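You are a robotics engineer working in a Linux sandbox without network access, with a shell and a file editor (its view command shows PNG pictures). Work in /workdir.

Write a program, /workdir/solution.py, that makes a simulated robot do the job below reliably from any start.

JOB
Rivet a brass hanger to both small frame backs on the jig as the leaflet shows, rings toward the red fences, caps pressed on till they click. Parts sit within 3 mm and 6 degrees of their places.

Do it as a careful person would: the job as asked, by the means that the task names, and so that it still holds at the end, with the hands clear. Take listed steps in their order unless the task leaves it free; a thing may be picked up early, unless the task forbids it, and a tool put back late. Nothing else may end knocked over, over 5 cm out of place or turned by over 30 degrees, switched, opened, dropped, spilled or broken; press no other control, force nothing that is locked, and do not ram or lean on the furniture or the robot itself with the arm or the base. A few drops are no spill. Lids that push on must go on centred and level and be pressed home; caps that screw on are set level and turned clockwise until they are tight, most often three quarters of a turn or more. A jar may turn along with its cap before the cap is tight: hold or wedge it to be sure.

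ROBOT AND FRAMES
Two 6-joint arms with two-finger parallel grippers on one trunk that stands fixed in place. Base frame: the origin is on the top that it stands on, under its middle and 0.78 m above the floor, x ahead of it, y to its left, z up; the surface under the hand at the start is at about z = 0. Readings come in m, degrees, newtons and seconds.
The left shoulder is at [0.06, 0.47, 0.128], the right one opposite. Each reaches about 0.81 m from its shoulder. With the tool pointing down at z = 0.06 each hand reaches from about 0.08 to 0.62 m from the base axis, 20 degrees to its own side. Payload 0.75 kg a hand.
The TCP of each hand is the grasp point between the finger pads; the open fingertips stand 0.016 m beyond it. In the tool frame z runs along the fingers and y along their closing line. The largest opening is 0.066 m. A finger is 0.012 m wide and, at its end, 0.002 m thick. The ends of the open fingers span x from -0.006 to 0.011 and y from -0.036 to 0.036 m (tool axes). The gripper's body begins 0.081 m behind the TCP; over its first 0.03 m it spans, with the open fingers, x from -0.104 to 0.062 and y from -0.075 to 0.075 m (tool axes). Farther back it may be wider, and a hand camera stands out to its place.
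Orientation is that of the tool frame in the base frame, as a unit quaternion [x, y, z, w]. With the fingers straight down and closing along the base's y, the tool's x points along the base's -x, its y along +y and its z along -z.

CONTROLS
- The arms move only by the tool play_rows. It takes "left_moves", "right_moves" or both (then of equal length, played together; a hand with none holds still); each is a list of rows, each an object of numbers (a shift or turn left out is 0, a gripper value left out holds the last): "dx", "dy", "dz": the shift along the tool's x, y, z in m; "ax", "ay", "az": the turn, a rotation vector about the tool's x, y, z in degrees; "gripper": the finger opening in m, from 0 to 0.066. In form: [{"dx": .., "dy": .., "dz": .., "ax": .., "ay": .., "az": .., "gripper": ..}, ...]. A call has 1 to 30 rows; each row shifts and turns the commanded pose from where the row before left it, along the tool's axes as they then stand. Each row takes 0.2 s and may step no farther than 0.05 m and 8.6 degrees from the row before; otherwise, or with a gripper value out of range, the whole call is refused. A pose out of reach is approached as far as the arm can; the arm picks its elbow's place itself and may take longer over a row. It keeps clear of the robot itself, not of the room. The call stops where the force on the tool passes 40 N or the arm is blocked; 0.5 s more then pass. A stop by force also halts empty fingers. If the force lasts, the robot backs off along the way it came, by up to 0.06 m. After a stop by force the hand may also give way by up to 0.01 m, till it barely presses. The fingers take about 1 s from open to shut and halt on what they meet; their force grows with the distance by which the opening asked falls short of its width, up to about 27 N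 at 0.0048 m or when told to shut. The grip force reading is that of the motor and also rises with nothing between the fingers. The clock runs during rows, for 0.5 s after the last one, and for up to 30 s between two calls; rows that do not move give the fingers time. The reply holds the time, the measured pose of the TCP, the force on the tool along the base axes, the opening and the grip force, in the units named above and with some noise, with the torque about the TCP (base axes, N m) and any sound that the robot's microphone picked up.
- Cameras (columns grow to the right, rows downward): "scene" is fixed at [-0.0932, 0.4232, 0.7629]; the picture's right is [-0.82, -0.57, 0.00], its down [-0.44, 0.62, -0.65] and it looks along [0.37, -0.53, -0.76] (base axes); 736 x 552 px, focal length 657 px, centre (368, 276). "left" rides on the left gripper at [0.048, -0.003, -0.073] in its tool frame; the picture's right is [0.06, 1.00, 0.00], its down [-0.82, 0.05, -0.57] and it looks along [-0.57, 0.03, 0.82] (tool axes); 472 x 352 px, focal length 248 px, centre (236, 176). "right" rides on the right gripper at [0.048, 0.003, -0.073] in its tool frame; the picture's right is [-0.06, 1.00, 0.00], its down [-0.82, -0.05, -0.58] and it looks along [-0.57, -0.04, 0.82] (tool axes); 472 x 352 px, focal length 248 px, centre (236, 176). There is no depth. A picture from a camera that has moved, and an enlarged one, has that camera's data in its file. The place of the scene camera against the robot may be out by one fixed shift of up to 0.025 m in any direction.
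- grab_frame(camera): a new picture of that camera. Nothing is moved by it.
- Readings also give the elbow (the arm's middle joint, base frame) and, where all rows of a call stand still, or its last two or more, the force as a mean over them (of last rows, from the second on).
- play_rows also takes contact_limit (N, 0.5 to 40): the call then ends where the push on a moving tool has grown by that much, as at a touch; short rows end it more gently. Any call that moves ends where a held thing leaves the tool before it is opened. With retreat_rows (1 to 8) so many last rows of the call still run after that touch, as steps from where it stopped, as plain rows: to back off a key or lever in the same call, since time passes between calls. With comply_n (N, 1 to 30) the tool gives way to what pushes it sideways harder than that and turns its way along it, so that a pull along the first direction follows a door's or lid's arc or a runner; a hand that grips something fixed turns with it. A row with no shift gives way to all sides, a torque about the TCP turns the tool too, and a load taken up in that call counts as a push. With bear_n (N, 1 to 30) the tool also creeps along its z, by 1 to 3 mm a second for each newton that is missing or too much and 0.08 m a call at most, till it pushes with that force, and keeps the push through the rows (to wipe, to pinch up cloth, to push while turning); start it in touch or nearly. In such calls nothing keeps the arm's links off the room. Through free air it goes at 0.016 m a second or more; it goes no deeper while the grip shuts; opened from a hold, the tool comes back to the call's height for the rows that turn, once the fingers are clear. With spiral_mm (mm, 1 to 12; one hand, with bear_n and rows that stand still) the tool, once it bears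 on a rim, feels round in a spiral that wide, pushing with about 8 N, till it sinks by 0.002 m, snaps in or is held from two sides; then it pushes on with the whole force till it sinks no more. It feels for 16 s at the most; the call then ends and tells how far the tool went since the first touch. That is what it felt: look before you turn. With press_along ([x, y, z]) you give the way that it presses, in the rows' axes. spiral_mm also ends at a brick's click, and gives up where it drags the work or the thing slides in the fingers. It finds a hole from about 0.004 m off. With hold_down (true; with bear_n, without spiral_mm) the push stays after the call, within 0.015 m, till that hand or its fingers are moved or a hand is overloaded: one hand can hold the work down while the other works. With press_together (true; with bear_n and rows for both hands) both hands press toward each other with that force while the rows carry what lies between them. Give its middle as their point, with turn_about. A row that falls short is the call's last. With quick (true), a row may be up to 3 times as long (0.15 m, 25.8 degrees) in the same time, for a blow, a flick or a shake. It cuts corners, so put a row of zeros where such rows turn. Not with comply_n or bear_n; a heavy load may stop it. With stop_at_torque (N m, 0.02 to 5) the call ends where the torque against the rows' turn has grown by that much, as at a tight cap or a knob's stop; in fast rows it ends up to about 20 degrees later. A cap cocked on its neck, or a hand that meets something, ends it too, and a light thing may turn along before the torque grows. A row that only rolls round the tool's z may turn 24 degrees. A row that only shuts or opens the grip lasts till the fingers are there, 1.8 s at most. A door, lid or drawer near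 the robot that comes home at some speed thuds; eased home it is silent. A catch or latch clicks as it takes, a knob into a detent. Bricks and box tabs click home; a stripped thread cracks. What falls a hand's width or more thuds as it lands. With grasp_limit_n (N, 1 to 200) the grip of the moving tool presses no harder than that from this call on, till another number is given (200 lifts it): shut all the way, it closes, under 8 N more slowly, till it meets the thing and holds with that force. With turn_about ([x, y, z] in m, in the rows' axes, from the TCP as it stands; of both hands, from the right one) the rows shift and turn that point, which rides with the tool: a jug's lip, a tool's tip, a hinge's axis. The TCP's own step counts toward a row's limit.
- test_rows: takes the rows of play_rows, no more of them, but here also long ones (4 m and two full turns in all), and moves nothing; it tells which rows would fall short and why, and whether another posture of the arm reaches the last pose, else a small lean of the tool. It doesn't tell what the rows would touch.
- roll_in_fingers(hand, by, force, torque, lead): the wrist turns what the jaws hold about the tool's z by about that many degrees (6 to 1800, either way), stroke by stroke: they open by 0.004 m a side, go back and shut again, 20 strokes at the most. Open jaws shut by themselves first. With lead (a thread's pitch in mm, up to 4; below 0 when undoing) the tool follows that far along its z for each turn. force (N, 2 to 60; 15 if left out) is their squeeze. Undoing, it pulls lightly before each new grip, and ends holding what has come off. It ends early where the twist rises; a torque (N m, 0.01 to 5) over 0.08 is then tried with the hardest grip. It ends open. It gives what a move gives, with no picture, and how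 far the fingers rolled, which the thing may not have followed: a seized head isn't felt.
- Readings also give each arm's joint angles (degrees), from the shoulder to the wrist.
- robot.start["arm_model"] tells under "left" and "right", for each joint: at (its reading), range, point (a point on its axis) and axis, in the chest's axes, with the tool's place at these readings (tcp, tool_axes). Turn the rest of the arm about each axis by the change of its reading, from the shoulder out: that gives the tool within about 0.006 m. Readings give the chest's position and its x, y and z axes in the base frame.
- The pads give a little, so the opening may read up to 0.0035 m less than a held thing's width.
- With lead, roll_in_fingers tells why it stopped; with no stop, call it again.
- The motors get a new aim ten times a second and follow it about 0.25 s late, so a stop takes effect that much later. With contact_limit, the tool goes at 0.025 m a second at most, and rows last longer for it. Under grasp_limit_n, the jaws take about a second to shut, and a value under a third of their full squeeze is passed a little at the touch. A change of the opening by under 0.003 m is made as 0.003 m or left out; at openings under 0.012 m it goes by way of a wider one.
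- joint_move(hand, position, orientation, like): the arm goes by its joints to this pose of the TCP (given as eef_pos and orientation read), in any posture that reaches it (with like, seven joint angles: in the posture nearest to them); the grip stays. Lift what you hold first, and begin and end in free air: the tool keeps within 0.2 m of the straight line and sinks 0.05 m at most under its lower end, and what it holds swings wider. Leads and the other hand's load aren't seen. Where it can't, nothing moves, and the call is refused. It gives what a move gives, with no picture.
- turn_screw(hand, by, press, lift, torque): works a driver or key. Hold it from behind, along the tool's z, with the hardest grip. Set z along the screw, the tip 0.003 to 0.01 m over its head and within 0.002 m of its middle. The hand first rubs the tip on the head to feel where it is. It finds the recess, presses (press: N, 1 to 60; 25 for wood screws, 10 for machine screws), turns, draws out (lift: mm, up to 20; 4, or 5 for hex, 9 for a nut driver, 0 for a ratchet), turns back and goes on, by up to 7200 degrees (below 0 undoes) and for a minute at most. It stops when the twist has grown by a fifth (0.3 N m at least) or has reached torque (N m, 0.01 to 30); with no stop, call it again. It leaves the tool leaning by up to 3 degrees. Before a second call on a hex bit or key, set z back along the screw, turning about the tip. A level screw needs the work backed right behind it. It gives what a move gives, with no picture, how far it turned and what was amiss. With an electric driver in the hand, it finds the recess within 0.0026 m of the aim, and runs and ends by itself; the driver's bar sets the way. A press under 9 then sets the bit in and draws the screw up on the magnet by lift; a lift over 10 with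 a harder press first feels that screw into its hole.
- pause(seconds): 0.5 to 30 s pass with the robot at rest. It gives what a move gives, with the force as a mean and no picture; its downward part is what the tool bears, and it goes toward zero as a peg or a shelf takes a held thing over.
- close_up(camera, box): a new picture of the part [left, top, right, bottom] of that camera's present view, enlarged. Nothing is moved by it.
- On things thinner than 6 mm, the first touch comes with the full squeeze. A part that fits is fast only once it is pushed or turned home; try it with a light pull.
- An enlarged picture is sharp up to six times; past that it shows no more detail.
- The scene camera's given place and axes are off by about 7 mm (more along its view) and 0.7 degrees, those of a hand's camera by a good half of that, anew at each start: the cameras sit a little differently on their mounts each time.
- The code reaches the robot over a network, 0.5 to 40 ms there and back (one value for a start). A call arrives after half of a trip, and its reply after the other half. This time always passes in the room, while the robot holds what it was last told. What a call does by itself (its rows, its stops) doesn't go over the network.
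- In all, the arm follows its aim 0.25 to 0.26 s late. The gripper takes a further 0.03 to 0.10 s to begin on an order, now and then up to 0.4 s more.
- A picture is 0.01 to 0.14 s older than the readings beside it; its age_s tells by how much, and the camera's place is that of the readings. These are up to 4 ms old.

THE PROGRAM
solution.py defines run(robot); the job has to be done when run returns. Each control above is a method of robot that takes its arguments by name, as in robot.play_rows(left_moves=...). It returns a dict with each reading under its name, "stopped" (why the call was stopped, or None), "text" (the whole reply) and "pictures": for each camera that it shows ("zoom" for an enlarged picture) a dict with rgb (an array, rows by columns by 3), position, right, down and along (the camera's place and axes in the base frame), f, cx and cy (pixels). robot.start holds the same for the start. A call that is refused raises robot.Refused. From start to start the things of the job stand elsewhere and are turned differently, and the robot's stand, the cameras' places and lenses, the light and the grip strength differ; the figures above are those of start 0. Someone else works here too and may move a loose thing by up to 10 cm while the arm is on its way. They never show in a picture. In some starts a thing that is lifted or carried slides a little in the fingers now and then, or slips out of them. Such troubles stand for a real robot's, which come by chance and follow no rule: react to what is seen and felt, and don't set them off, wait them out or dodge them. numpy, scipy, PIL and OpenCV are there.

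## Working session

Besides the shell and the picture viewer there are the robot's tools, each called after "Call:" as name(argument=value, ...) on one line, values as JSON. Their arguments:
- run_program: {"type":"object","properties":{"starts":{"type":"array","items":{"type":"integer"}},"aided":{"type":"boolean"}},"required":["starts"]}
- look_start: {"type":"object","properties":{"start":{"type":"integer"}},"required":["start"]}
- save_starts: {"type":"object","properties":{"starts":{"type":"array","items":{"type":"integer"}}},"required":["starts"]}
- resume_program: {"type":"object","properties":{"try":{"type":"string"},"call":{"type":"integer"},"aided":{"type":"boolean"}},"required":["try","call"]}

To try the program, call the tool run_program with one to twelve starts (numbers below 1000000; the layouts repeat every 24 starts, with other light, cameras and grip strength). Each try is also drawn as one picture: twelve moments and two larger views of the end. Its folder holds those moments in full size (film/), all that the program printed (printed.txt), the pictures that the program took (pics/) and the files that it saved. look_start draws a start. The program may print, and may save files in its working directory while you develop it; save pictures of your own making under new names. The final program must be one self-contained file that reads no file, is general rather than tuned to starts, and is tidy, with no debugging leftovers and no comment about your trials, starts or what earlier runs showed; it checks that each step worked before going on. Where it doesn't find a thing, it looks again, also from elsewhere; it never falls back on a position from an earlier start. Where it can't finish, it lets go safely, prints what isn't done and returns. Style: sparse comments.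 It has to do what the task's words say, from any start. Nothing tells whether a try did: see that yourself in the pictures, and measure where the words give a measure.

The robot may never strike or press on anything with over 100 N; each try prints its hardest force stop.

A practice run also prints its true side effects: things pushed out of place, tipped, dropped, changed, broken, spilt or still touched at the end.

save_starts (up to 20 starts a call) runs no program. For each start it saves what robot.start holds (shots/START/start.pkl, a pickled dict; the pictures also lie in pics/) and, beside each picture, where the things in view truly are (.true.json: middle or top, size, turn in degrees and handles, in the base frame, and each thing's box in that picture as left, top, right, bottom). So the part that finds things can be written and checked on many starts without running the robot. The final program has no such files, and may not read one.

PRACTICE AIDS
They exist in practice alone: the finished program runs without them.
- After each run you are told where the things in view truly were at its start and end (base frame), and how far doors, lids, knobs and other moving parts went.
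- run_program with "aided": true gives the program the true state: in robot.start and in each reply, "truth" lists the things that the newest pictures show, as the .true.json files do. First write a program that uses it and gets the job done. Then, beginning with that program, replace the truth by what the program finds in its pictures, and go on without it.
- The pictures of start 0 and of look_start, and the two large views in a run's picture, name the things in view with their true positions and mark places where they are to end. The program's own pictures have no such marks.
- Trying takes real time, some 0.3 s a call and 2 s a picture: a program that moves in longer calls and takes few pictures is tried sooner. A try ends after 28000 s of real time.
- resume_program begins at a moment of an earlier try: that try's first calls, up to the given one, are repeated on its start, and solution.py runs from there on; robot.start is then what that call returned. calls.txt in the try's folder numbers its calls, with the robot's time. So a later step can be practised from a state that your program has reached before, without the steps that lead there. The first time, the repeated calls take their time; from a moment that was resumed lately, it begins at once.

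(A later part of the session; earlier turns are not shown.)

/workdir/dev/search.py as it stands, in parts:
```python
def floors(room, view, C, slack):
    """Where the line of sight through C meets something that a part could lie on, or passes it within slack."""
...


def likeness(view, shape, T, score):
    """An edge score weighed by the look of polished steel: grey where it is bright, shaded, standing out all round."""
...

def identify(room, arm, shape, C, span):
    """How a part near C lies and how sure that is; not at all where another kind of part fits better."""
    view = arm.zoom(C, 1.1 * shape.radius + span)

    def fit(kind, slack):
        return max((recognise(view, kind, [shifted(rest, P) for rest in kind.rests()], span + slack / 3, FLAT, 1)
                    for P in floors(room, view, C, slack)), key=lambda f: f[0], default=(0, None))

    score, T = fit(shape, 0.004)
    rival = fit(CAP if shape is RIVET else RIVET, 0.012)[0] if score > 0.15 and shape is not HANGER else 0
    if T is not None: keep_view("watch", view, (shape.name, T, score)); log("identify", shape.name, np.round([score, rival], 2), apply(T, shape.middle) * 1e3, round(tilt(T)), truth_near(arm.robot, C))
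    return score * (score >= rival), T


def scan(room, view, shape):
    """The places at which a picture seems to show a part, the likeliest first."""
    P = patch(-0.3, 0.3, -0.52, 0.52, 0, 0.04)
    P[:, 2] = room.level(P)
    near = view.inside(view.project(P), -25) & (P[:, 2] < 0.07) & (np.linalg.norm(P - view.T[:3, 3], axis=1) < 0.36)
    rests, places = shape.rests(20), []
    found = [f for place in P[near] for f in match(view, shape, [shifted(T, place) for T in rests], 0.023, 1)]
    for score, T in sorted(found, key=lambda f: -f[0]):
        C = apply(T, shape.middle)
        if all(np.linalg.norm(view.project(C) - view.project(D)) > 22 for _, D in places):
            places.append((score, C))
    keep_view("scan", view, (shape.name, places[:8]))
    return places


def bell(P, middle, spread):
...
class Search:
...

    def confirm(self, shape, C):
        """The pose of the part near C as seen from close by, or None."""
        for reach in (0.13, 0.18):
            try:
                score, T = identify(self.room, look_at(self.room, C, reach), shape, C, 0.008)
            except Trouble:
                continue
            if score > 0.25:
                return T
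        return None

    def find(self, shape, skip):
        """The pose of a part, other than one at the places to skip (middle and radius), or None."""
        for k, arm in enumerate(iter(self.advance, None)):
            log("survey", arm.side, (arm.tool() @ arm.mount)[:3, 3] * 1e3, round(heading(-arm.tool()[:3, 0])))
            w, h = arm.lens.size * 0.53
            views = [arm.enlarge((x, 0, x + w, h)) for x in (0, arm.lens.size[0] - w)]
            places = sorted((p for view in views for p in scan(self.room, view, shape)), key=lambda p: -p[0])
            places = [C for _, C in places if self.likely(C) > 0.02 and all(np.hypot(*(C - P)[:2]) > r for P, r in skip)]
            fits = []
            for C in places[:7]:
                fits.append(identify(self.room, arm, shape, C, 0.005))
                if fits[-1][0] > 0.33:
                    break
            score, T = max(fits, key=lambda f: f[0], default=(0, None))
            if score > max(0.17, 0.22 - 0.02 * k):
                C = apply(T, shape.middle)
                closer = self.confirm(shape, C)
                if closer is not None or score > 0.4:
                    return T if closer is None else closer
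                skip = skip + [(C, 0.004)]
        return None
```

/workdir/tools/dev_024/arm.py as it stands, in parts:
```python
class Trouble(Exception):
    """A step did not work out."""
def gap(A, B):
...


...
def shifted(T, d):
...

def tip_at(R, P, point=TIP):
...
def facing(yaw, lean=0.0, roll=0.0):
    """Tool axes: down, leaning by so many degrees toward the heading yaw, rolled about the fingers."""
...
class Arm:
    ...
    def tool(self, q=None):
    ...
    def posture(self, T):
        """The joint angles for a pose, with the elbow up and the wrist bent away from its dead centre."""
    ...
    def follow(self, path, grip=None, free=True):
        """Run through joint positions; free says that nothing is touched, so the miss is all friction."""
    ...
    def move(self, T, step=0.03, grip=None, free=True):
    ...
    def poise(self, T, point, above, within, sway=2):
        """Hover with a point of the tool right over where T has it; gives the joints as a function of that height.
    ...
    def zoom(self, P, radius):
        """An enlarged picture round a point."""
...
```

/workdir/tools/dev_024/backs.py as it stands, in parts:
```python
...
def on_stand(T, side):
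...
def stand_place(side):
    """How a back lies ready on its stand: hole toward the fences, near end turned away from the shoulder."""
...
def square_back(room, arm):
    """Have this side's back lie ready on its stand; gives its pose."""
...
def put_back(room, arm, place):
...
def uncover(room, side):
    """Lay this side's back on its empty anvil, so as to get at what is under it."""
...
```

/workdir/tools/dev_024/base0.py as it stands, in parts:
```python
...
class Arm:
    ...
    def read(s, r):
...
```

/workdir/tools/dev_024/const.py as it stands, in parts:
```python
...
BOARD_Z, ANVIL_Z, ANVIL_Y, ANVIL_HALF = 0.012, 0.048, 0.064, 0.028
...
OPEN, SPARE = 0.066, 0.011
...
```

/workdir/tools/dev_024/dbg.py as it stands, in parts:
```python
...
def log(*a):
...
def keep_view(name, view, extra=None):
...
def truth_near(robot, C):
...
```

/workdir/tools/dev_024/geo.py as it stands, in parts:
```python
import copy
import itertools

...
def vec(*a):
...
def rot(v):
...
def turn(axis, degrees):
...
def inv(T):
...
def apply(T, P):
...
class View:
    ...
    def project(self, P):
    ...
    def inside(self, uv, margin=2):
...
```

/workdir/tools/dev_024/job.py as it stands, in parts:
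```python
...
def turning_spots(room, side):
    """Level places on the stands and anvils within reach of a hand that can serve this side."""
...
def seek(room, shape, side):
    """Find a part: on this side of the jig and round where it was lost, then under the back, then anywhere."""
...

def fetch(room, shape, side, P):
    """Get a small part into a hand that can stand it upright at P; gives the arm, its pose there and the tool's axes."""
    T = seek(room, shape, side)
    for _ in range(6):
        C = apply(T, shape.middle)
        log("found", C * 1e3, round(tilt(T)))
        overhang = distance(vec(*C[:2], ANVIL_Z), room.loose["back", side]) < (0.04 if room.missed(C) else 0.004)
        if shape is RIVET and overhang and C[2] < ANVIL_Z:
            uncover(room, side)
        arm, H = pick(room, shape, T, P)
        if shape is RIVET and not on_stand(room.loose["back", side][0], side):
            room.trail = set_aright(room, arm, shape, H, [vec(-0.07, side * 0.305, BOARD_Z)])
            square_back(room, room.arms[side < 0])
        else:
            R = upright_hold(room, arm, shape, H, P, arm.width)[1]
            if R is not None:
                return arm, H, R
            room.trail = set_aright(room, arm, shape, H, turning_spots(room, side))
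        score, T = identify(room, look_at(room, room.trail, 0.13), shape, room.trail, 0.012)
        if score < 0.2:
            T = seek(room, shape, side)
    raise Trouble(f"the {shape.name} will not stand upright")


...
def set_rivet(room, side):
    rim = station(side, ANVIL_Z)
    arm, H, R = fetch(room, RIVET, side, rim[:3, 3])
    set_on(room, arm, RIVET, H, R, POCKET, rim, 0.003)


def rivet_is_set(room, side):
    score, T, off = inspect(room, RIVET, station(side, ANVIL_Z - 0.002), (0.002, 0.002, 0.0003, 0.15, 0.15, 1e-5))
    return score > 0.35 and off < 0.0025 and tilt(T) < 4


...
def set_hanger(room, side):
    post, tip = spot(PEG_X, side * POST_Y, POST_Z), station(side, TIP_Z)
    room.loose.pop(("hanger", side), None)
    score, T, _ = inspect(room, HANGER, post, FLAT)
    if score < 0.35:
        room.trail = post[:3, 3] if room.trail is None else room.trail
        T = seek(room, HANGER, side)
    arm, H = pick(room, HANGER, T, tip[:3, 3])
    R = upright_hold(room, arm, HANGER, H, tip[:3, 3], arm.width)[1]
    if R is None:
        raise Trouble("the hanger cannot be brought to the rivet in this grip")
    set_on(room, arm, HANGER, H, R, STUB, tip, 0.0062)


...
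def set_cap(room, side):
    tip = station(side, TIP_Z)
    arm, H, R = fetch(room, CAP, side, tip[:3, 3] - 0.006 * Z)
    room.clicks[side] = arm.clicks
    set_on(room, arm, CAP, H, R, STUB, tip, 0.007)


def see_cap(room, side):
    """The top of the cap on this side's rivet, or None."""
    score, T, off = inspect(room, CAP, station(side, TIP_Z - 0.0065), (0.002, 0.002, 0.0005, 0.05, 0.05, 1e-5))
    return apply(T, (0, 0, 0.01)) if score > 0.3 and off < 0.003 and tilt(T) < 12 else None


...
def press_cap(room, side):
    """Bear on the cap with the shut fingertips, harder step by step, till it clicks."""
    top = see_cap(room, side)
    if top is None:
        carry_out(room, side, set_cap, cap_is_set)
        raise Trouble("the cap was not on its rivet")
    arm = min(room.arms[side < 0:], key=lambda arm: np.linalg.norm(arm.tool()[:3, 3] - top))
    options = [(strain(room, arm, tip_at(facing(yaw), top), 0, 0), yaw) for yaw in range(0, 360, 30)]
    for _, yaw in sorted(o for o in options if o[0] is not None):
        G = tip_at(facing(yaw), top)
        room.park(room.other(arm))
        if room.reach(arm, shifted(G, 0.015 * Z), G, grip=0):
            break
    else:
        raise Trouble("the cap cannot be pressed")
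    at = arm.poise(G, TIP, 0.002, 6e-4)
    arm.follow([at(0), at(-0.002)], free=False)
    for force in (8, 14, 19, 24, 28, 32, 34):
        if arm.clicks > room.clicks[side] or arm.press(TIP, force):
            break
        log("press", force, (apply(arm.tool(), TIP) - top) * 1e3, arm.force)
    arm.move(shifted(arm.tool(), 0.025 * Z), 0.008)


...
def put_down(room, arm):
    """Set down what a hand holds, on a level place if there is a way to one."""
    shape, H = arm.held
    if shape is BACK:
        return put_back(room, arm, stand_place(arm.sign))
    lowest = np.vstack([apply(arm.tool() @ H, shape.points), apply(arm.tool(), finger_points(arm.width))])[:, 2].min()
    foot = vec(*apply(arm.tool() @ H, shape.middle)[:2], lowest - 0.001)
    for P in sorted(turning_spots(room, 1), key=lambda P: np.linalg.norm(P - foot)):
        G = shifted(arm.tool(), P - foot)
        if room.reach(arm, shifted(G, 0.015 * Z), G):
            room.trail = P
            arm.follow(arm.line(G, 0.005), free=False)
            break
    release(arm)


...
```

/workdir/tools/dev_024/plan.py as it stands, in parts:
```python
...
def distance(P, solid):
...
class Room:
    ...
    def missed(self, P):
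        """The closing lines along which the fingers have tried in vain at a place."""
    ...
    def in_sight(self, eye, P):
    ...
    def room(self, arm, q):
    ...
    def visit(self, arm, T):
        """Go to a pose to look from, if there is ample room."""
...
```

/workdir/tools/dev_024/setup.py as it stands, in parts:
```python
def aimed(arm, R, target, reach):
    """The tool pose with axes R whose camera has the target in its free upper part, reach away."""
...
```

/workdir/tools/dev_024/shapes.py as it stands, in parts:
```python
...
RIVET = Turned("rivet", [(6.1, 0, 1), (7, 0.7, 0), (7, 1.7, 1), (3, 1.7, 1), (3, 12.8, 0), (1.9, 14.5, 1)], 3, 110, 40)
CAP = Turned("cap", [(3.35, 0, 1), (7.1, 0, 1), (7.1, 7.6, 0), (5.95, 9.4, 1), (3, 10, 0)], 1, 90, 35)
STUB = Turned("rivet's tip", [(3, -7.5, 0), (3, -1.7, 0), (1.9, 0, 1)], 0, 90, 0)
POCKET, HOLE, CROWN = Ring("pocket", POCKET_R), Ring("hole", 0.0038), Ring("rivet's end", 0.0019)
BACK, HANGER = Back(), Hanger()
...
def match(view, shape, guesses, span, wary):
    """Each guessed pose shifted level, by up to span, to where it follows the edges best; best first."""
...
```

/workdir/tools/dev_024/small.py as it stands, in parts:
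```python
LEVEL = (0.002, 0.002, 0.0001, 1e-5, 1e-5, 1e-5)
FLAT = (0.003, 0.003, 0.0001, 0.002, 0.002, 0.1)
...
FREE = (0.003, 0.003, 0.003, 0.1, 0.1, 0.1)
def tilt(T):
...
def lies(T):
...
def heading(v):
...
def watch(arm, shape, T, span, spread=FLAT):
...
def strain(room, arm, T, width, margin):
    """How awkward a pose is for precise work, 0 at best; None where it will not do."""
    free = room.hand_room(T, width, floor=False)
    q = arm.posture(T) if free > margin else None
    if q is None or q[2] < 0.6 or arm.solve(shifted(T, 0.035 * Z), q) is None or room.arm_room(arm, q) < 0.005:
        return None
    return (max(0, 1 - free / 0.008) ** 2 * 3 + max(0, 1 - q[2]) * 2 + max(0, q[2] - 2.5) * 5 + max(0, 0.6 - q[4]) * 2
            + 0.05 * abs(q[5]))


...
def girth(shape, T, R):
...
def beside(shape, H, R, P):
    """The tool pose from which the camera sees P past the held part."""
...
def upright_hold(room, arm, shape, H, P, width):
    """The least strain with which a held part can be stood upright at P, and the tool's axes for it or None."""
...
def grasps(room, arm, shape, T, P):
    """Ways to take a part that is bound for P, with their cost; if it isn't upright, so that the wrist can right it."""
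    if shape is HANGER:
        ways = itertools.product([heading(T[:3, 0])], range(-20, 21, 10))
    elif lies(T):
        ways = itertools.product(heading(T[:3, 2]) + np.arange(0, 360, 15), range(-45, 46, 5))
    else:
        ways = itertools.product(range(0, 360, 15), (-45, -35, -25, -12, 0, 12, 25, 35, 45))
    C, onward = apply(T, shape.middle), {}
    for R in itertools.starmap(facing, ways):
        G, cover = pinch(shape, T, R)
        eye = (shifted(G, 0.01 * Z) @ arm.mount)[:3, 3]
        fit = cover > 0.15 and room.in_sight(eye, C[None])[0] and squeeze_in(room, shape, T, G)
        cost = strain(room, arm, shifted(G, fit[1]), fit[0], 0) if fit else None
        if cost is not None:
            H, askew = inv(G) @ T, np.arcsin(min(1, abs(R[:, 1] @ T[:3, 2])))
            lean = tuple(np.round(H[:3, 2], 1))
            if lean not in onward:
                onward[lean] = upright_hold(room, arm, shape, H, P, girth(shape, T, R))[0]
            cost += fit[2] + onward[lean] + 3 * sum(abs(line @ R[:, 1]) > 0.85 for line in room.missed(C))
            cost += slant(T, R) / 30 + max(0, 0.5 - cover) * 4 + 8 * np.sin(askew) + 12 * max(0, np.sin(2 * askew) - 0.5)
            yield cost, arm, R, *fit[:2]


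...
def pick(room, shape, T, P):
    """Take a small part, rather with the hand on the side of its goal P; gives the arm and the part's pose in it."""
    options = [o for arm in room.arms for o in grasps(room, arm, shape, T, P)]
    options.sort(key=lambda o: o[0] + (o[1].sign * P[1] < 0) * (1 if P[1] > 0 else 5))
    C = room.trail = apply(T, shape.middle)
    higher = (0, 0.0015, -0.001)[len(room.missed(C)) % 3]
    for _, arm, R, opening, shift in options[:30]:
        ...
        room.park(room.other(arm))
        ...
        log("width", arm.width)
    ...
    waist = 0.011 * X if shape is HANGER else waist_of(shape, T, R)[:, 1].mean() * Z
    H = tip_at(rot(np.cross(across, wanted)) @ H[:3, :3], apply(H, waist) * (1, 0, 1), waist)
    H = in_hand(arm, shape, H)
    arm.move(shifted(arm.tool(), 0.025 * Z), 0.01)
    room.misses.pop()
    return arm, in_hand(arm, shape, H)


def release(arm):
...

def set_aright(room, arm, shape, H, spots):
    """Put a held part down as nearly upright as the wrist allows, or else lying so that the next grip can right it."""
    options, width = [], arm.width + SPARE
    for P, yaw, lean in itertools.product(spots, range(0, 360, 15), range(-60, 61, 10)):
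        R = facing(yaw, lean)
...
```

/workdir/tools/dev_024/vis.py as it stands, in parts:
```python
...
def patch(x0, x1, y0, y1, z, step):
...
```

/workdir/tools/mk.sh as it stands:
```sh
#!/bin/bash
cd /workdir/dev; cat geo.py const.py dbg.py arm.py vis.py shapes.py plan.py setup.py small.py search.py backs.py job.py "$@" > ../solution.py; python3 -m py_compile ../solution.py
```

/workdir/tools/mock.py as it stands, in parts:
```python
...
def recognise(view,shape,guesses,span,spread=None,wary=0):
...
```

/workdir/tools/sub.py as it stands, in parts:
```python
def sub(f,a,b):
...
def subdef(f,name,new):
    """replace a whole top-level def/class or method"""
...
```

```bash
cd /workdir && for k in "inspect rivet" "inspect hanger" "inspect cap" "inspect back" "\] tip" "\] target"; do echo "$k: $(grep -h "$k" runs/02[2-4]_start*/log.txt | sed "s/.*$k //" | awk '{print $1}' | sort -n | awk '{a[NR]=$1} END{for(i=1;i<=NR;i++) if(i<=26||i%40==0) printf "%s ",a[i]; print "n=" NR}')"; done; grep -n "inspect rivet 0.[0-4]" runs/02[2-4]_start*/log.txt | cut -c1-140;  grep -n "inspect hanger 0.[0-4]" runs/02[2-4]_start*/log.txt | cut -c1-140 | head -30
```

```text
inspect rivet: 0.19 0.23 0.23 0.24 0.24 0.24 0.24 0.25 0.25 0.25 0.25 0.26 0.26 0.26 0.26 0.26 0.26 0.26 0.26 0.27 0.27 0.27 0.27 0.27 0.27 0.27 0.3 0.8 n=111
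inspect hanger: 0.05 0.05 0.05 0.06 0.06 0.06 0.06 0.06 0.06 0.06 0.07 0.07 0.08 0.08 0.11 0.11 0.11 0.12 0.12 0.13 0.47 0.55 0.56 0.56 0.56 0.57 0.62 0.7 0.77 n=131
inspect cap: 0.16 0.16 0.17 0.18 0.18 0.18 0.18 0.19 0.19 0.19 0.19 0.2 0.2 0.2 0.21 0.21 0.22 0.22 0.22 0.23 0.23 0.23 0.24 0.24 0.24 0.24 0.64 0.68 0.7 0.73 n=194
inspect back: 0.12 0.14 0.14 0.14 0.14 0.14 0.15 0.19 0.19 0.19 0.19 0.2 0.2 0.2 0.59 0.61 0.64 0.67 0.67 0.68 0.68 0.69 0.69 0.69 0.7 0.7 0.73 n=71
\] tip: 0.45 0.45 0.46 0.46 0.46 0.46 0.46 0.46 0.47 0.47 0.47 0.47 0.47 0.47 0.47 0.48 0.48 0.48 0.48 0.48 0.48 0.48 0.48 0.48 0.49 0.49 0.53 n=63
\] target: 0.41 0.41 0.44 0.46 0.47 0.47 0.47 0.48 0.48 0.48 0.48 0.48 0.48 0.49 0.49 0.49 0.49 0.49 0.49 0.5 0.5 0.5 0.5 0.5 0.5 0.5 0.52 0.57 0.72 0.83 n=168
runs/022_start20/log.txt:34:[77] inspect rivet 0.28 [-0.72 -0.69  0.11] [-2.92  0.48  0.01]
runs/022_start20/log.txt:35:[80] inspect rivet 0.25 [-0.29 -0.76  0.13] [-0.03  5.52 -0.01]
runs/022_start20/log.txt:72:[149] inspect rivet 0.28 [-1.17  0.6   0.09] [ 1.68 -0.75 -0.  ]
runs/022_start20/log.txt:73:[152] inspect rivet 0.25 [-1.31  0.79  0.21] [ 0.08  1.56 -0.01]
runs/022_start20/log.txt:84:[173] inspect rivet 0.31 [-1.04  0.33  0.07] [ 2.3  -0.09 -0.  ]
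runs/022_start20/log.txt:86:[176] inspect rivet 0.26 [0.7  0.96 0.13] [ 0.72  0.39 -0.  ]
runs/022_start20/log.txt:98:[197] inspect rivet 0.27 [-1.07  0.37  0.12] [ 0.29 -2.18 -0.01]
runs/022_start20/log.txt:99:[200] inspect rivet 0.24 [-1.24  0.97  0.15] [1.36 3.5  0.  ]
runs/022_start20/log.txt:112:[221] inspect rivet 0.26 [-0.97  0.79  0.1 ] [1.83 0.22 0.  ]
runs/022_start20/log.txt:113:[224] inspect rivet 0.23 [-1.1   0.94  0.18] [ 0.88 -1.    0.  ]
runs/022_start20/log.txt:125:[245] inspect rivet 0.29 [-0.98  0.11  0.06] [-0.96 -0.44 -0.01]
runs/022_start20/log.txt:127:[248] inspect rivet 0.27 [0.6  1.19 0.18] [-1.14  1.74 -0.  ]
runs/022_start20/log.txt:139:[269] inspect rivet 0.3 [-1.02  0.53  0.15] [-2.64 -1.22  0.02]
runs/022_start20/log.txt:140:[272] inspect rivet 0.19 [-0.5   1.16 -0.02] [-0.58  0.58  0.  ]
runs/023_start10/log.txt:111:[179] inspect rivet 0.28 [-1.03  0.41  0.16] [-0.46  4.28 -0.02]
runs/023_start10/log.txt:112:[182] inspect rivet 0.31 [-0.82  0.33  0.19] [ 2.19 -1.25 -0.  ]
runs/023_start10/log.txt:319:[557] inspect rivet 0.32 [-0.95  0.09  0.09] [-0.29  0.74 -0.  ]
runs/023_start10/log.txt:320:[560] inspect rivet 0.24 [-0.84  0.45  0.2 ] [ 1.4  -0.37  0.  ]
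runs/023_start10/log.txt:527:[914] inspect rivet 0.32 [-0.55  0.26  0.14] [ 2.96 -5.23 -0.01]
runs/023_start10/log.txt:528:[917] inspect rivet 0.27 [-1.02  0.4   0.03] [-0.57  2.02  0.02]
runs/023_start10/log.txt:734:[1273] inspect rivet 0.31 [-0.96  0.2   0.21] [-9.8   0.89  0.02]
runs/023_start10/log.txt:735:[1276] inspect rivet 0.28 [-0.98  0.7  -0.01] [-0.73  2.1   0.02]
runs/023_start10/log.txt:940:[1650] inspect rivet 0.27 [-0.12 -0.68  0.05] [-1.22  1.84  0.01]
runs/023_start10/log.txt:941:[1653] inspect rivet 0.29 [-0.94 -0.55  0.19] [-5.36 -0.29 -0.02]
runs/023_start10/log.txt:1149:[2027] inspect rivet 0.28 [-0.64 -0.6   0.01] [-3.21 -1.83 -0.01]
runs/023_start10/log.txt:1150:[2030] inspect rivet 0.29 [-0.46 -0.62  0.12] [ 0.7   1.05 -0.  ]
runs/023_start12/log.txt:85:[148] inspect rivet 0.3 [ 0.24 -0.98  0.09] [-0.51 -5.69  0.01]
runs/023_start12/log.txt:86:[151] inspect rivet 0.29 [-0.33 -0.9   0.08] [-3.83  0.26 -0.03]
runs/023_start13/log.txt:55:[76] inspect rivet 0.25 [-0.44  0.72  0.09] [ 0.26 -0.9  -0.  ]
runs/023_start13/log.txt:56:[79] inspect rivet 0.27 [ 0.25 -0.51  0.07] [-0.9   3.55  0.  ]
runs/023_start13/log.txt:354:[607] inspect rivet 0.29 [-0.64 -0.17  0.3 ] [ 0.76 -3.84 -0.05]
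runs/023_start13/log.txt:355:[610] inspect rivet 0.23 [-0.73  0.29  0.13] [ 0.36 -1.66  0.  ]
runs/023_start13/log.txt:551:[944] inspect rivet 0.29 [-1.01 -0.06  0.1 ] [-0.99  0.91  0.01]
runs/023_start13/log.txt:553:[947] inspect rivet 0.26 [-0.92 -0.22  0.24] [ 2.46  0.08 -0.  ]
runs/023_start13/log.txt:756:[1300] inspect rivet 0.31 [-1.11 -0.11  0.14] [ 0.37 -0.87  0.  ]
runs/023_start13/log.txt:758:[1303] inspect rivet 0.24 [-0.6   0.35  0.08] [ 2.65 -0.1  -0.01]
runs/023_start13/log.txt:964:[1638] inspect rivet 0.26 [-0.56  0.53  0.17] [-1.11  1.06 -0.  ]
runs/023_start13/log.txt:965:[1641] inspect rivet 0.27 [ 0.54 -0.38  0.1 ] [-0.65  2.55 -0.01]
runs/023_start13/log.txt:1157:[1980] inspect rivet 0.26 [-0.55  0.78  0.12] [0.03 1.69 0.01]
runs/023_start13/log.txt:1158:[1983] inspect rivet 0.26 [ 0.47 -0.55 -0.01] [-1.5   2.3   0.03]
runs/023_start13/log.txt:1281:[2192] inspect rivet 0.28 [-0.74  0.16  0.12] [ 0.45 -0.4   0.  ]
runs/023_start13/log.txt:1282:[2195] inspect rivet 0.24 [-0.97  0.03  0.22] [-0.32 -0.23  0.  ]
runs/023_start16/log.txt:52:[78] inspect rivet 0.31 [-0.52 -0.39  0.18] [-3.59 -0.64  0.  ]
runs/023_start16/log.txt:53:[81] inspect rivet 0.32 [-0.2  -0.57  0.09] [-2.92  2.5   0.02]
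runs/023_start8/log.txt:86:[149] inspect rivet 0.33 [-1.03  0.47  0.22] [ 1.76 -6.53 -0.  ]
runs/023_start8/log.txt:88:[152] inspect rivet 0.25 [-1.35  1.17  0.09] [-0.03  1.18 -0.  ]
runs/024_start10/log.txt:80:[123] inspect rivet 0.26 [-0.73  0.48  0.21] [ 1.17  0.86 -0.  ]
runs/024_start10/log.txt:81:[126] inspect rivet 0.32 [-0.9   0.08  0.13] [-0.02 -1.25  0.  ]
runs/024_start12/log.txt:85:[136] inspect rivet 0.31 [-0.54  0.26  0.12] [-0.6  -6.51 -0.01]
runs/024_start12/log.txt:87:[139] inspect rivet 0.32 [-0.45 -0.47  0.13] [-1.76  0.74 -0.02]
runs/024_start2/log.txt:93:[160] inspect rivet 0.31 [-0.82  0.05  0.24] [1.36 1.43 0.  ]
runs/024_start2/log.txt:94:[163] inspect rivet 0.28 [-1.01  0.13  0.18] [-6.55  2.8  -0.1 ]
runs/024_start20/log.txt:54:[77] inspect rivet 0.27 [-0.39 -0.6  -0.04] [-1.31 -0.11 -0.01]
runs/024_start20/log.txt:55:[80] inspect rivet 0.26 [-0.47 -0.32 -0.01] [ 0.88  1.23 -0.  ]
runs/023_start12/log.txt:152:[345] inspect hanger 0.06 [-0.78 -0.91  2.78] [2.84 3.02 0.25]
runs/023_start12/log.txt:154:[348] inspect hanger 0.05 [ 0.27 -1.28 -0.5 ] [ 0.53 -0.27  0.15]
runs/023_start12/log.txt:156:[351] inspect hanger 0.11 [-1.85  4.75 -0.  ] [-0.   -0.   -0.02]
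runs/023_start12/log.txt:167:[383] inspect hanger 0.06 [-0.6  -1.89  0.21] [-3.04 -1.2   0.22]
runs/023_start12/log.txt:169:[386] inspect hanger 0.06 [-0.61 -2.06  1.52] [-1.63  1.52  0.72]
runs/023_start12/log.txt:171:[389] inspect hanger 0.11 [-1.72  4.88 -0.  ] [ 0.   -0.    0.01]
runs/023_start12/log.txt:182:[417] inspect hanger 0.07 [-0.68 -1.6   1.78] [ 1.28 -0.16  0.43]
runs/023_start12/log.txt:183:[420] inspect hanger 0.06 [-0.3  -0.8  -0.73] [ 0.55 -0.68  0.05]
runs/023_start12/log.txt:185:[423] inspect hanger 0.13 [-0.85  4.77 -0.  ] [-0.    0.   -0.23]
runs/023_start12/log.txt:195:[454] inspect hanger 0.05 [-0.9  -0.13  0.11] [1.82 1.35 0.1 ]
runs/023_start12/log.txt:197:[457] inspect hanger 0.06 [-0.1  -0.71 -1.2 ] [-0.3   0.15 -0.04]
runs/023_start12/log.txt:199:[460] inspect hanger 0.11 [-1.72  4.86  0.  ] [-0.    0.   -0.02]
runs/023_start12/log.txt:210:[491] inspect hanger 0.06 [-1.01 -0.46  1.25] [0.49 2.33 0.36]
runs/023_start12/log.txt:212:[494] inspect hanger 0.05 [-0.29 -1.08  1.8 ] [1.51 0.87 0.27]
runs/023_start12/log.txt:214:[497] inspect hanger 0.12 [-1.54  4.52  0.  ] [0.   0.   0.07]
runs/023_start12/log.txt:225:[528] inspect hanger 0.07 [-0.78 -1.29  2.69] [-0.13  3.52  0.62]
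runs/023_start12/log.txt:226:[531] inspect hanger 0.06 [-0.62 -1.15  2.35] [0.64 2.6  0.01]
runs/023_start22/log.txt:147:[328] inspect hanger 0.47 [-0.3  -1.    1.53] [-0.25  3.22 -2.8 ]
runs/024_start4/log.txt:150:[354] inspect hanger 0.08 [-0.46 -0.73  1.18] [-0.4   1.73 -0.06]
runs/024_start4/log.txt:151:[357] inspect hanger 0.08 [ 0.23 -0.17  2.63] [ 3.14  2.2  -0.86]
runs/024_start4/log.txt:153:[360] inspect hanger 0.12 [-0.44  4.51 -0.01] [ 0.   -0.    0.24]
```

```bash
cd /workdir && for k in "inspect rivet" "inspect cap"; do echo "$k: $(grep -h "$k" runs/02[2-4]_start*/log.txt | sed "s/.*$k //" | awk '$1>0.29{print $1}' | sort -n | head -32 | tr '\n' ' ')"; done; grep -h "inspect back 0.[0-2]" runs/02[2-4]_start*/log.txt | head -3; grep -h "inspect back 0.[5-9]" runs/02[2-4]_start*/log.txt | sed 's/.*\] \(0\.[0-9]*\) \[[^[]*$/\1/' | sort -n | head -5 | tr '\n' ' '
```

```text
inspect rivet: 0.3 0.3 0.31 0.31 0.31 0.31 0.31 0.31 0.31 0.32 0.32 0.32 0.32 0.32 0.33 0.71 0.72 0.73 0.74 0.75 0.75 0.76 0.77 0.77 0.77 0.77 0.77 0.77 0.78 0.78 0.78 0.78 
inspect cap: 0.61 0.62 0.63 0.63 0.63 0.63 0.64 0.64 0.64 0.64 0.64 0.64 0.65 0.65 0.65 0.65 0.65 0.65 0.65 0.65 0.66 0.66 0.66 0.66 0.66 0.66 0.66 0.66 0.66 0.66 0.66 0.66 
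[314] inspect back 0.14 [ 0.42  8.87 -1.53] [0.13 0.13 0.02] 0.54 [ 40.47 -64.07  60.5 ]
[318] inspect back 0.19 [-0.95 -1.52  0.99] [ 0.49 -0.56  0.14] 0.61 [ 40.45 -63.79  60.5 ]
[349] inspect back 0.14 [-0.57  8.73 -1.88] [ 0.76 -0.63  0.48] 0.55 [ 40.21 -63.76  60.5 ]
0.83 0.87 0.87 0.87 0.88 
```

```bash
cd /workdir && cat > /tmp/ed.py <<'E'
exec(open('/workdir/tools/sub.py').read())
subdef('small.py','look_at','''
def look_at(room, P, reach, arms=None, yaws=(-40, -90, 0, 90, -140, 45), leans=(0, 20, 40), along=0):
    """Bring the nearest camera that can get there to a fresh view of a place; gives its arm."""
    for arm in sorted(arms or room.arms, key=lambda arm: np.linalg.norm(arm.tool()[:3, 3] - P)):
        for lean, yaw in itertools.product(leans, yaws):
            T = aimed(arm, facing(along + arm.sign * yaw, lean), P, reach)
            fresh = np.linalg.norm(gap(arm.tool(), T)[3:]) > 0.1
            if fresh and room.in_sight((T @ arm.mount)[:3, 3], P[None] + 0.002 * Z)[0] and room.visit(arm, T):
                return arm
    raise Trouble("there is no place to look from")
''')
sub('small.py','''    return (max(0, 1 - free / 0.008) ** 2 * 3 + max(0, 1 - q[2]) * 2 + max(0, q[2] - 2.5) * 5 + max(0, 0.6 - q[4]) * 2
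            + 0.05 * abs(q[5]))''','''    elbow = np.interp(q[2], (0.6, 0.8, 1, 2.5, 3), (2.8, 0.4, 0, 0, 2.5))
    return max(0, 1 - free / 0.008) ** 2 * 3 + elbow + max(0, 0.6 - q[4]) * 2 + 0.05 * abs(q[5])''')
subdef('small.py','upright_hold','''
def upright_holds(room, arm, shape, H, P, width):
    """The tool axes with which a held part can be stood upright at P, each after its strain, the best first."""
    level = rot(np.cross(H[:3, 2], Z) * np.radians(tilt(H)) / max(1e-9, np.hypot(*H[:2, 2])))
    holds = [H[:3, :3].T] if shape is HANGER else [turn(Z, yaw) @ level for yaw in range(0, 360, 15)]
    options = [(strain(room, arm, tip_at(R, P, H[:3, 3]), width + SPARE, 0.0003), R) for R in holds
               if R[2, 2] < -0.6 and arm.posture(beside(shape, H, R, P)) is not None]
    return sorted((o for o in options if o[0] is not None), key=lambda o: o[0])
''')
sub('small.py','''onward[lean] = upright_hold(room, arm, shape, H, P, girth(shape, T, R))[0]''',
 '''onward[lean] = min([4] + [o[0] for o in upright_holds(room, arm, shape, H, P, girth(shape, T, R))])''')
subdef('small.py','in_hand','''
def in_hand(arm, level=None):
    """Look where the held part is now, for it may slide or swing between the pads, or stand on something at a level."""
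    (shape, H), tool = arm.held, arm.tool()
    if arm.width < 0.003:
        raise Trouble(f"the {shape.name} has left the hand")
    T, C = tool @ H, apply(tool @ H, shape.middle)
    view = arm.zoom(C, 1.1 * shape.radius + 0.004)
    fits = [recognise(view, shape, [T], 0.004, LEVEL)]
    others = [] if level is None else [([shifted(T, (level - T[2, 3]) * Z)], LEVEL, 0.05)]
    if shape is not RIVET:
        swing, lead = (48, 0.06) if shape is CAP else (24, 0.14)
        others.append(([tip_at(turn(tool[:3, 1], a) @ T[:3, :3], C, shape.middle) for a in range(-swing, swing + 1, 8)], FREE, lead))
    for guesses, spread, lead in others:
        score, seen = recognise(view, shape, guesses, 0.004, spread)
        fits.append(((score - lead) * (score > 0.4), seen))
    score, T = max(fits, key=lambda f: f[0])
    keep_view("watch", view, (shape.name, T, score))
    log("in hand", np.round([f[0] for f in fits], 2), arm.width, gap(H, inv(tool) @ T)[:3] * 1e3, round(tilt(T)), truth_near(arm.robot, apply(T, shape.middle)), round(apply(T, shape.middle)[2] * 1e3))
    if score > 0.25 and abs(gap(H, inv(tool) @ T)[1]) < 0.002:
        arm.held = shape, inv(tool) @ T
    return arm.held[1]
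''')
sub('small.py','''    H = tip_at(rot(np.cross(across, wanted)) @ H[:3, :3], apply(H, waist) * (1, 0, 1), waist)
    H = in_hand(arm, shape, H)
    arm.move(shifted(arm.tool(), 0.025 * Z), 0.01)
    room.misses.pop()
    return arm, in_hand(arm, shape, H)''','''    arm.held = shape, tip_at(rot(np.cross(across, wanted)) @ H[:3, :3], apply(H, waist) * (1, 0, 1), waist)
    in_hand(arm)
    arm.move(shifted(arm.tool(), 0.025 * Z), 0.01)
    in_hand(arm)
    room.misses.pop()
    return arm''')
sub('small.py','''rather with the hand on the side of its goal P; gives the arm and the part's pose in it."""''','''rather with the hand on the side of its goal P; gives the arm that has it."""''')
sub('small.py','''def set_aright(room, arm, shape, H, spots):''','''def set_aright(room, arm, spots):''')
sub('small.py','''    options, width = [], arm.width + SPARE
''','''    (shape, H), options, width = arm.held, [], arm.width + SPARE
''')
sub('small.py','''    release(arm)
    return apply(rest, shape.middle)''','''    room.trail = apply(rest, shape.middle)
    release(arm)
    return rest''')
subdef('small.py','set_on','''
def set_on(room, arm, mark, T, depth):
    """Find a mark near T, lower the held part along its axis to some depth below it, and let go."""
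    for _ in range(4):
        (shape, H), P = arm.held, T[:3, 3]
        for _, R in upright_holds(room, arm, shape, H, P - depth * Z, arm.width)[:8]:
            if room.reach(arm, beside(shape, H, R, P), tip_at(R, P, H[:3, 3])):
                break
        else:
            raise Trouble(f"the {shape.name} cannot be brought to its place in this grip")
        score, seen = watch(arm, mark, T, 0.004, LEVEL)
        log("target", round(score, 2), gap(T, seen)[:3] * 1e3)
        if score < 0.25:
            raise Trouble(f"the {mark.name} is not to be seen")
        P = room.trail = seen[:3, 3]
        H = in_hand(arm)
        if tilt(R @ H[:3, :3]) > 7:
            continue
        origin = H[:3, 3]
        arm.move(tip_at(R, P + 0.009 * Z, origin), 0.01)
        at = arm.poise(tip_at(R, P, origin), origin, 0.002, 5e-4)
        arm.follow([at(-h) for h in np.linspace(0, depth, 4)], free=False)
        short = apply(arm.tool(), origin)[2] - P[2] + depth
        if mark is STUB and 0.002 < short < depth - 0.001:
            arm.follow([at(-depth - 0.002)], free=False)
        now = arm.tool() @ (in_hand(arm, P[2]) if mark is STUB else H)
        off = now[:3, 3] - P
        log("down", round(short * 1e3, 1), off * 1e3, round(tilt(now)), arm.force)
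        if np.hypot(*off[:2]) < 0.0017 and tilt(now) < 12 and (mark is POCKET or off[2] < -0.5 * depth):
            return release(arm)
        arm.move(shifted(arm.tool(), 0.015 * Z), 0.005)
        in_hand(arm)
    raise Trouble(f"the {shape.name} does not go on")
''')

subdef('search.py','identify','''
def identify(room, arm, shape, C, span):
    """How a part near C lies and how sure that is; not at all where another kind of part fits better."""
    view = arm.zoom(C, 1.1 * shape.radius + span)

    def fit(kind, slack, wary):
        return max((recognise(view, kind, [shifted(rest, P) for rest in kind.rests()], span + slack / 3, FLAT, wary)
                    for P in floors(room, view, C, slack)), key=lambda f: f[0], default=(0, None))

    score, T = fit(shape, 0.004, 0.5 if shape is CAP else 1)
    sure = likeness(view, shape, T, score) if score > 0.15 else 0
    rival = fit(CAP if shape is RIVET else RIVET, 0.012, 1)[0] if sure > 0.15 and shape is not HANGER else 0
    if T is not None: keep_view("watch", view, (shape.name, T, score)); log("identify", shape.name, np.round([sure, score, rival], 2), apply(T, shape.middle) * 1e3, round(tilt(T)), round(heading(T[:3, 2])), truth_near(arm.robot, C))
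    return sure * (score >= rival), T


def confirm(room, shape, T, span):
    """The pose of a part near T as seen from close by, or None. A lying cap is seen from an end, to tell which it is."""
    C, endways = apply(T, shape.middle), dict(yaws=(0, 180, -35, 35, -145, 145), leans=(25, 10, -10), along=heading(T[:3, 2]))
    for reach in (0.13, 0.18):
        try:
            arm = look_at(room, C, reach, **endways if shape is CAP and lies(T) else {})
        except Trouble:
            continue
        score, seen = identify(room, arm, shape, C, span)
        if score > (0.29 if shape is CAP else 0.25):
            return seen
    return None
''')
subdef('search.py','scan','''
def scan(room, view, shape):
    """The places at which a picture seems to show a part, each after its score."""
    P = patch(-0.3, 0.3, -0.52, 0.52, 0, 0.04)
    P[:, 2] = room.level(P)
    near = view.inside(view.project(P), -25) & (P[:, 2] < 0.07) & (np.linalg.norm(P - view.T[:3, 3], axis=1) < 0.36)
    rests, places = shape.rests(20), []
    found = [f for place in P[near] for f in match(view, shape, [shifted(T, place) for T in rests], 0.023, 1)]
    for score, T in sorted(found, key=lambda f: -f[0]):
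        C = apply(T, shape.middle)
        if len(places) < 24 and all(np.linalg.norm(view.project(C) - view.project(D)) > 22 for _, D in places):
            places.append((likeness(view, shape, T, score), C))
    keep_view("scan", view, (shape.name, sorted(places, key=lambda p: -p[0])[:8]))
    return places
''')
s=open('/workdir/dev/search.py').read()
a=s.index('    def confirm(self'); b=s.index('    def find(self')
open('/workdir/dev/search.py','w').write(s[:a]+s[b:])
sub('search.py','''                C = apply(T, shape.middle)
                closer = self.confirm(shape, C)
                if closer is not None or score > 0.4:
                    return T if closer is None else closer
                skip = skip + [(C, 0.004)]''','''                closer = confirm(self.room, shape, T, 0.008)
                if closer is not None or score > 0.4:
                    return T if closer is None else closer
                skip = skip + [(apply(T, shape.middle), 0.004)]''')

subdef('job.py','fetch','''
def fetch(room, shape, side, P):
    """Get a small part into a hand that can stand it upright at P; gives that arm."""
    T = None
    for _ in range(6):
        T = seek(room, shape, side) if T is None else T
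        C = apply(T, shape.middle)
        log("found", C * 1e3, round(tilt(T)))
        overhang = distance(vec(*C[:2], ANVIL_Z), room.loose["back", side]) < (0.04 if room.missed(C) else 0.004)
        if shape is RIVET and overhang and C[2] < ANVIL_Z:
            uncover(room, side)
        arm = pick(room, shape, T, P)
        if shape is RIVET and not on_stand(room.loose["back", side][0], side):
            T = set_aright(room, arm, [vec(-0.07, side * 0.305, BOARD_Z)])
            square_back(room, room.arms[side < 0])
        elif upright_holds(room, arm, *arm.held, P, arm.width):
            return arm
        else:
            T = set_aright(room, arm, turning_spots(room, side))
        T = confirm(room, shape, T, 0.012)
    raise Trouble(f"the {shape.name} will not stand upright")
''')
sub('job.py','''    arm, H, R = fetch(room, RIVET, side, rim[:3, 3])
    set_on(room, arm, RIVET, H, R, POCKET, rim, 0.003)''','''    set_on(room, fetch(room, RIVET, side, rim[:3, 3] - 0.003 * Z), POCKET, rim, 0.003)''')
sub('job.py','return score > 0.35 and off < 0.0025 and tilt(T) < 4','return score > 0.5 and off < 0.0025 and tilt(T) < 4')
sub('job.py','''    arm, H = pick(room, HANGER, T, tip[:3, 3])
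    R = upright_hold(room, arm, HANGER, H, tip[:3, 3], arm.width)[1]
    if R is None:
        raise Trouble("the hanger cannot be brought to the rivet in this grip")
    set_on(room, arm, HANGER, H, R, STUB, tip, 0.0062)''','''    set_on(room, pick(room, HANGER, T, tip[:3, 3] - 0.0062 * Z), STUB, tip, 0.0062)''')
sub('job.py','''    arm, H, R = fetch(room, CAP, side, tip[:3, 3] - 0.006 * Z)
    room.clicks[side] = arm.clicks
    set_on(room, arm, CAP, H, R, STUB, tip, 0.007)''','''    arm = fetch(room, CAP, side, tip[:3, 3] - 0.007 * Z)
    room.clicks[side] = arm.clicks
    set_on(room, arm, STUB, tip, 0.007)''')
sub('job.py','if score > 0.3 and off < 0.003 and tilt(T) < 12','if score > 0.4 and off < 0.003 and tilt(T) < 12')
sub('job.py','''    options = [(strain(room, arm, tip_at(facing(yaw), top), 0, 0), yaw) for yaw in range(0, 360, 30)]
    for _, yaw in sorted(o for o in options if o[0] is not None):
        G = tip_at(facing(yaw), top)
''','''    ways = itertools.product(range(0, 360, 30), (0, 12), (-90, 90))
    options = [(strain(room, arm, tip_at(facing(*way), top), 0, 0), way) for way in ways]
    for _, way in sorted((cost + way[1] / 30, way) for cost, way in options if cost is not None):
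        G = tip_at(facing(*way), top)
''')
sub('job.py','''        return put_back(room, arm, stand_place(arm.sign))
''','''        return put_back(room, arm, stand_place(arm.sign))
    if shape is not HANGER:
        return set_aright(room, arm, turning_spots(room, arm.sign))
''')
sub('job.py','''    for _ in range(6):
        log("-----"''','''    for _ in range(8):
        log("-----"''')
E
python3 /tmp/ed.py && sed -n '/^def put_down/,/^def carry_out/p' dev/job.py; cat tools/mock.py
```

```text
def put_down(room, arm):
    """Set down what a hand holds, on a level place if there is a way to one."""
    shape, H = arm.held
    if shape is BACK:
        return put_back(room, arm, stand_place(arm.sign))
    if shape is not HANGER:
        return set_aright(room, arm, turning_spots(room, arm.sign))
    lowest = np.vstack([apply(arm.tool() @ H, shape.points), apply(arm.tool(), finger_points(arm.width))])[:, 2].min()
    foot = vec(*apply(arm.tool() @ H, shape.middle)[:2], lowest - 0.001)
    for P in sorted(turning_spots(room, 1), key=lambda P: np.linalg.norm(P - foot)):
        G = shifted(arm.tool(), P - foot)
        if room.reach(arm, shifted(G, 0.015 * Z), G):
            room.trail = P
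            arm.follow(arm.line(G, 0.005), free=False)
            break
    release(arm)


def recover(room):
    """After a mishap: set down what is held or note where it was lost, and get the hands free."""
    for arm in room.arms:
        shape, H = arm.held or (None, None)
        try:
            if shape:
                room.trail = (arm.tool() @ H)[:3, 3]
                if arm.grip(0, 200 if shape is BACK else 15) > 0.001:
                    put_down(room, arm)
            arm.held = None
            if room.hand_room(arm.tool(), arm.width) < 0.015:
                release(arm)
        except Trouble as trouble:
            print(trouble)
            log("TROUBLE in recover", trouble)
            arm.held = None
            arm.grip(min(OPEN, arm.width + SPARE))
        if shape is BACK:
            room.loose.setdefault(("back", arm.sign), slab(spot(*room.trail[:2], ANVIL_Z)))


def carry_out(room, side, action, check):
"""Smoke test: perfect arms, vision returns what is expected."""
import sys,os,pickle,json,glob,time
os.makedirs('/tmp/mock',exist_ok=True); os.chdir('/tmp/mock')
exec(compile(open('/workdir/solution.py').read(),'/workdir/solution.py','exec'))
st=int(sys.argv[1]); JX=0.335 if st in(7,9,12,19) else 0.285
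class Mock:
    class Refused(Exception): pass
    def __init__(s):
        s.start=pickle.load(open(f'/workdir/shots/{st}/start.pkl','rb')); s.state=dict(s.start); s.k={};s.q={}
        things={}
        for f in glob.glob(f'/workdir/shots/{st}/pics/*.true.json'):
            d=json.load(open(f))
            for o in (d if isinstance(d,list) else d['things']): things[o['name'],tuple(o['centre'])]=o
        s.start['truth']=s.state['truth']=list(things.values())
        for side in ('left','right'):
            a=Arm(s,side); s.k[side]=a.kin; s.q[side]=a.q
    def play_rows(s,**k):
        for side in s.k:
            rows=k.get(side+'_moves')
            if not rows: continue
            assert len(rows)<=30
            kin=s.k[side]; T=kin.forward(s.q[side])
            for r in rows:
                T=T@nudge(np.r_[[r.get(n,0) for n in('dx','dy','dz')],np.radians([r.get(n,0) for n in('ax','ay','az')])])
                s.q[side]=kin.inverse(T,s.q[side])
                if 'gripper' in r:
                    assert 0<=r['gripper']<=.066
                    s.state[side+'_gripper_width']=r['gripper'] or G[0]-0.001
            j=np.zeros(7); j[kin.used]=np.degrees(s.q[side])
            s.state.update({side+'_joint angles':j,side+'_eef_pos':T[:3,3],side+'_orientation':Rotation.from_matrix(T[:3,:3]).as_quat()})
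        return dict(s.state,stopped=None,text='',heard='snap' if CL[0] else None)
    def test_rows(s,**k): return dict(text='every row is in reach')
    def pause(s,**k): return dict(s.state,stopped=None,text='')
    def grab_frame(s,camera): return s.start
    def close_up(s,camera,box): return dict(pictures=dict(zoom=s.start['pictures'][camera]))
G=[0]; CL=[0]; HEAD={1:0,-1:180}
_g=girth
def girth(*a): G[0]=_g(*a); return G[0]
_t=take_back
def take_back(*a): G[0]=0.003; return _t(*a)
_p=Arm.press
def press(s,*a): CL[0]=1; r=_p(s,*a); CL[0]=0; return r
Arm.press=press
def recognise(view,shape,guesses,span,spread=None,wary=0):
    up=[T for T in guesses if T[2,2]>.99]
    return 0.8,(up or guesses)[len(up)//2 if shape is BACK else 0]
fit_outline=lambda arm,view,T:(0.9,T)
sight_jig=lambda *a:True
diagnose=lambda *a:''
USED=[]
def seek(room,shape,side):
    jig=vec(JX,-0.06,0); l=[o for o in TR if o['name']=={'rivet':'press rivet','cap':'rivet cap'}[shape.name] and o['centre'] not in USED]
    o=max(l,key=lambda o:side*o['centre'][1]) if l else dict(centre=jig+(-0.1 if shape is RIVET else 0.11,side*0.27,0.019),tilt=0,yaw=0)
    USED.append(list(o['centre'])); P=o['centre']-jig; P[2]=0.012 if P[2]>0.012 else 0 if P[2]>0.003 else -0.007
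    return shifted(shape.resting(turn(Z,o['yaw'])@turn(Y,0 if o['tilt']<20 else 180 if o['tilt']>160 else shape.lying)),P)
_s=see_back
def see_back(room,arm): _s(room,arm); T=pose(turn(Z,HEAD[arm.sign]),(0,arm.sign*STAND_Y,ANVIL_Z)); room.loose['back',arm.sign]=slab(T); return T
_w=swing_back
def swing_back(room,arm,T,goal,angle): _w(room,arm,T,goal,angle); HEAD[arm.sign]+=angle
def prepare(room):
    for a in room.arms: a.base=pose(np.eye(3),(-JX,0.06,0)); a.band*=0.01; a.learn=lambda *a:None
    for a in room.arms: room.park(a)
    return room
keep=keep_view=lambda *a:None
if len(sys.argv)>2: exec(open(sys.argv[2]).read())
t=time.time(); M=Mock(); TR=M.start['truth']; run(M); print('time',time.time()-t)
```

```bash
cd /workdir && cat > /tmp/ed.py <<'E'
exec(open('/workdir/tools/sub.py').read())
sub('small.py','''        if np.hypot(*off[:2]) < 0.0017 and tilt(now) < 12 and (mark is POCKET or off[2] < -0.5 * depth):''',
'''        if np.hypot(*off[:2]) < (0.0015 if mark is POCKET else 0.003 * (off[2] < -0.5 * depth and tilt(now) < 12)):''')
sub('job.py','''    if shape is not HANGER:
        return set_aright(room, arm, turning_spots(room, arm.sign))
''','''    if shape is not HANGER:
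        with contextlib.suppress(Trouble):
            return set_aright(room, arm, turning_spots(room, arm.sign))
''')
sub('geo.py','import copy\n','import contextlib\nimport copy\n')
E
python3 /tmp/ed.py && sed -i 's/^diagnose=.*/likeness=lambda v,s,T,sc:sc/' tools/mock.py && tools/mk.sh && export OMP_NUM_THREADS=1 && python3 tools/mock.py 12 && grep -v "sight\|poise\|resync" /tmp/mock/log.txt | cut -c1-150 | grep "TROUBLE\|pick\|END\|down\|press"
```

```text
time 41.948031187057495
[7] pick right rivet 0 90 12 False 17 [ 0.  0. -0.] seen 0.8 [0. 0. 0.]
[21] down 0.0 [-0.   -0.   -2.97] 1 [-0.1 -0.2  0. ]
[31] pick left rivet 0 -90 12 False 17 [-0. -0.  0.] seen 0.8 [0. 0. 0.]
[45] down -0.1 [-0.01  0.01 -3.06] 1 [-0.6 -1.  -0.5]
[89] down [-0.21 -0.01 -2.03] stub 0.8 [0. 0. 0.] hole 0.8 [-0.21 -0.01 -2.03]
[162] down [-0.21  0.02 -2.01] stub 0.8 [0. 0. 0.] hole 0.8 [-0.21  0.02 -2.01]
[180] pick left hanger 0 0 10 False 29 [0. 0. 0.] seen 0.8 [0. 0. 0.]
[194] down 0.0 [-0.01  0.01 -6.17] 2 [-0.6 -1.  -0.5]
[208] pick right hanger 0 0 0 False 29 [0. 0. 0.] seen 0.8 [0. 0. 0.]
[222] down -0.0 [ 0.01 -0.   -6.23] 2 [-0.1 -0.2  0. ]
[230] pick right cap 0 0 12 False 25 [0. 0. 0.] seen 0.8 [0. 0. 0.]
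[244] down -0.0 [-0.    0.01 -7.03] 2 [-0.1 -0.2  0. ]
[249] ----- press_cap -1
[257] press 8 [ -2.54  -2.95 -11.37] [-0.1 -0.2  0. ]
[266] pick left cap 0 -45 12 False 25 [ 0. -0.  0.] seen 0.8 [0. 0. 0.]
[280] down -0.0 [ 0.01  0.   -7.04] 2 [-0.6 -1.  -0.5]
[285] ----- press_cap 1
[293] press 8 [  0.16   7.58 -16.1 ] [-0.6 -1.  -0.5]
[299] END {1: [], -1: []}
```

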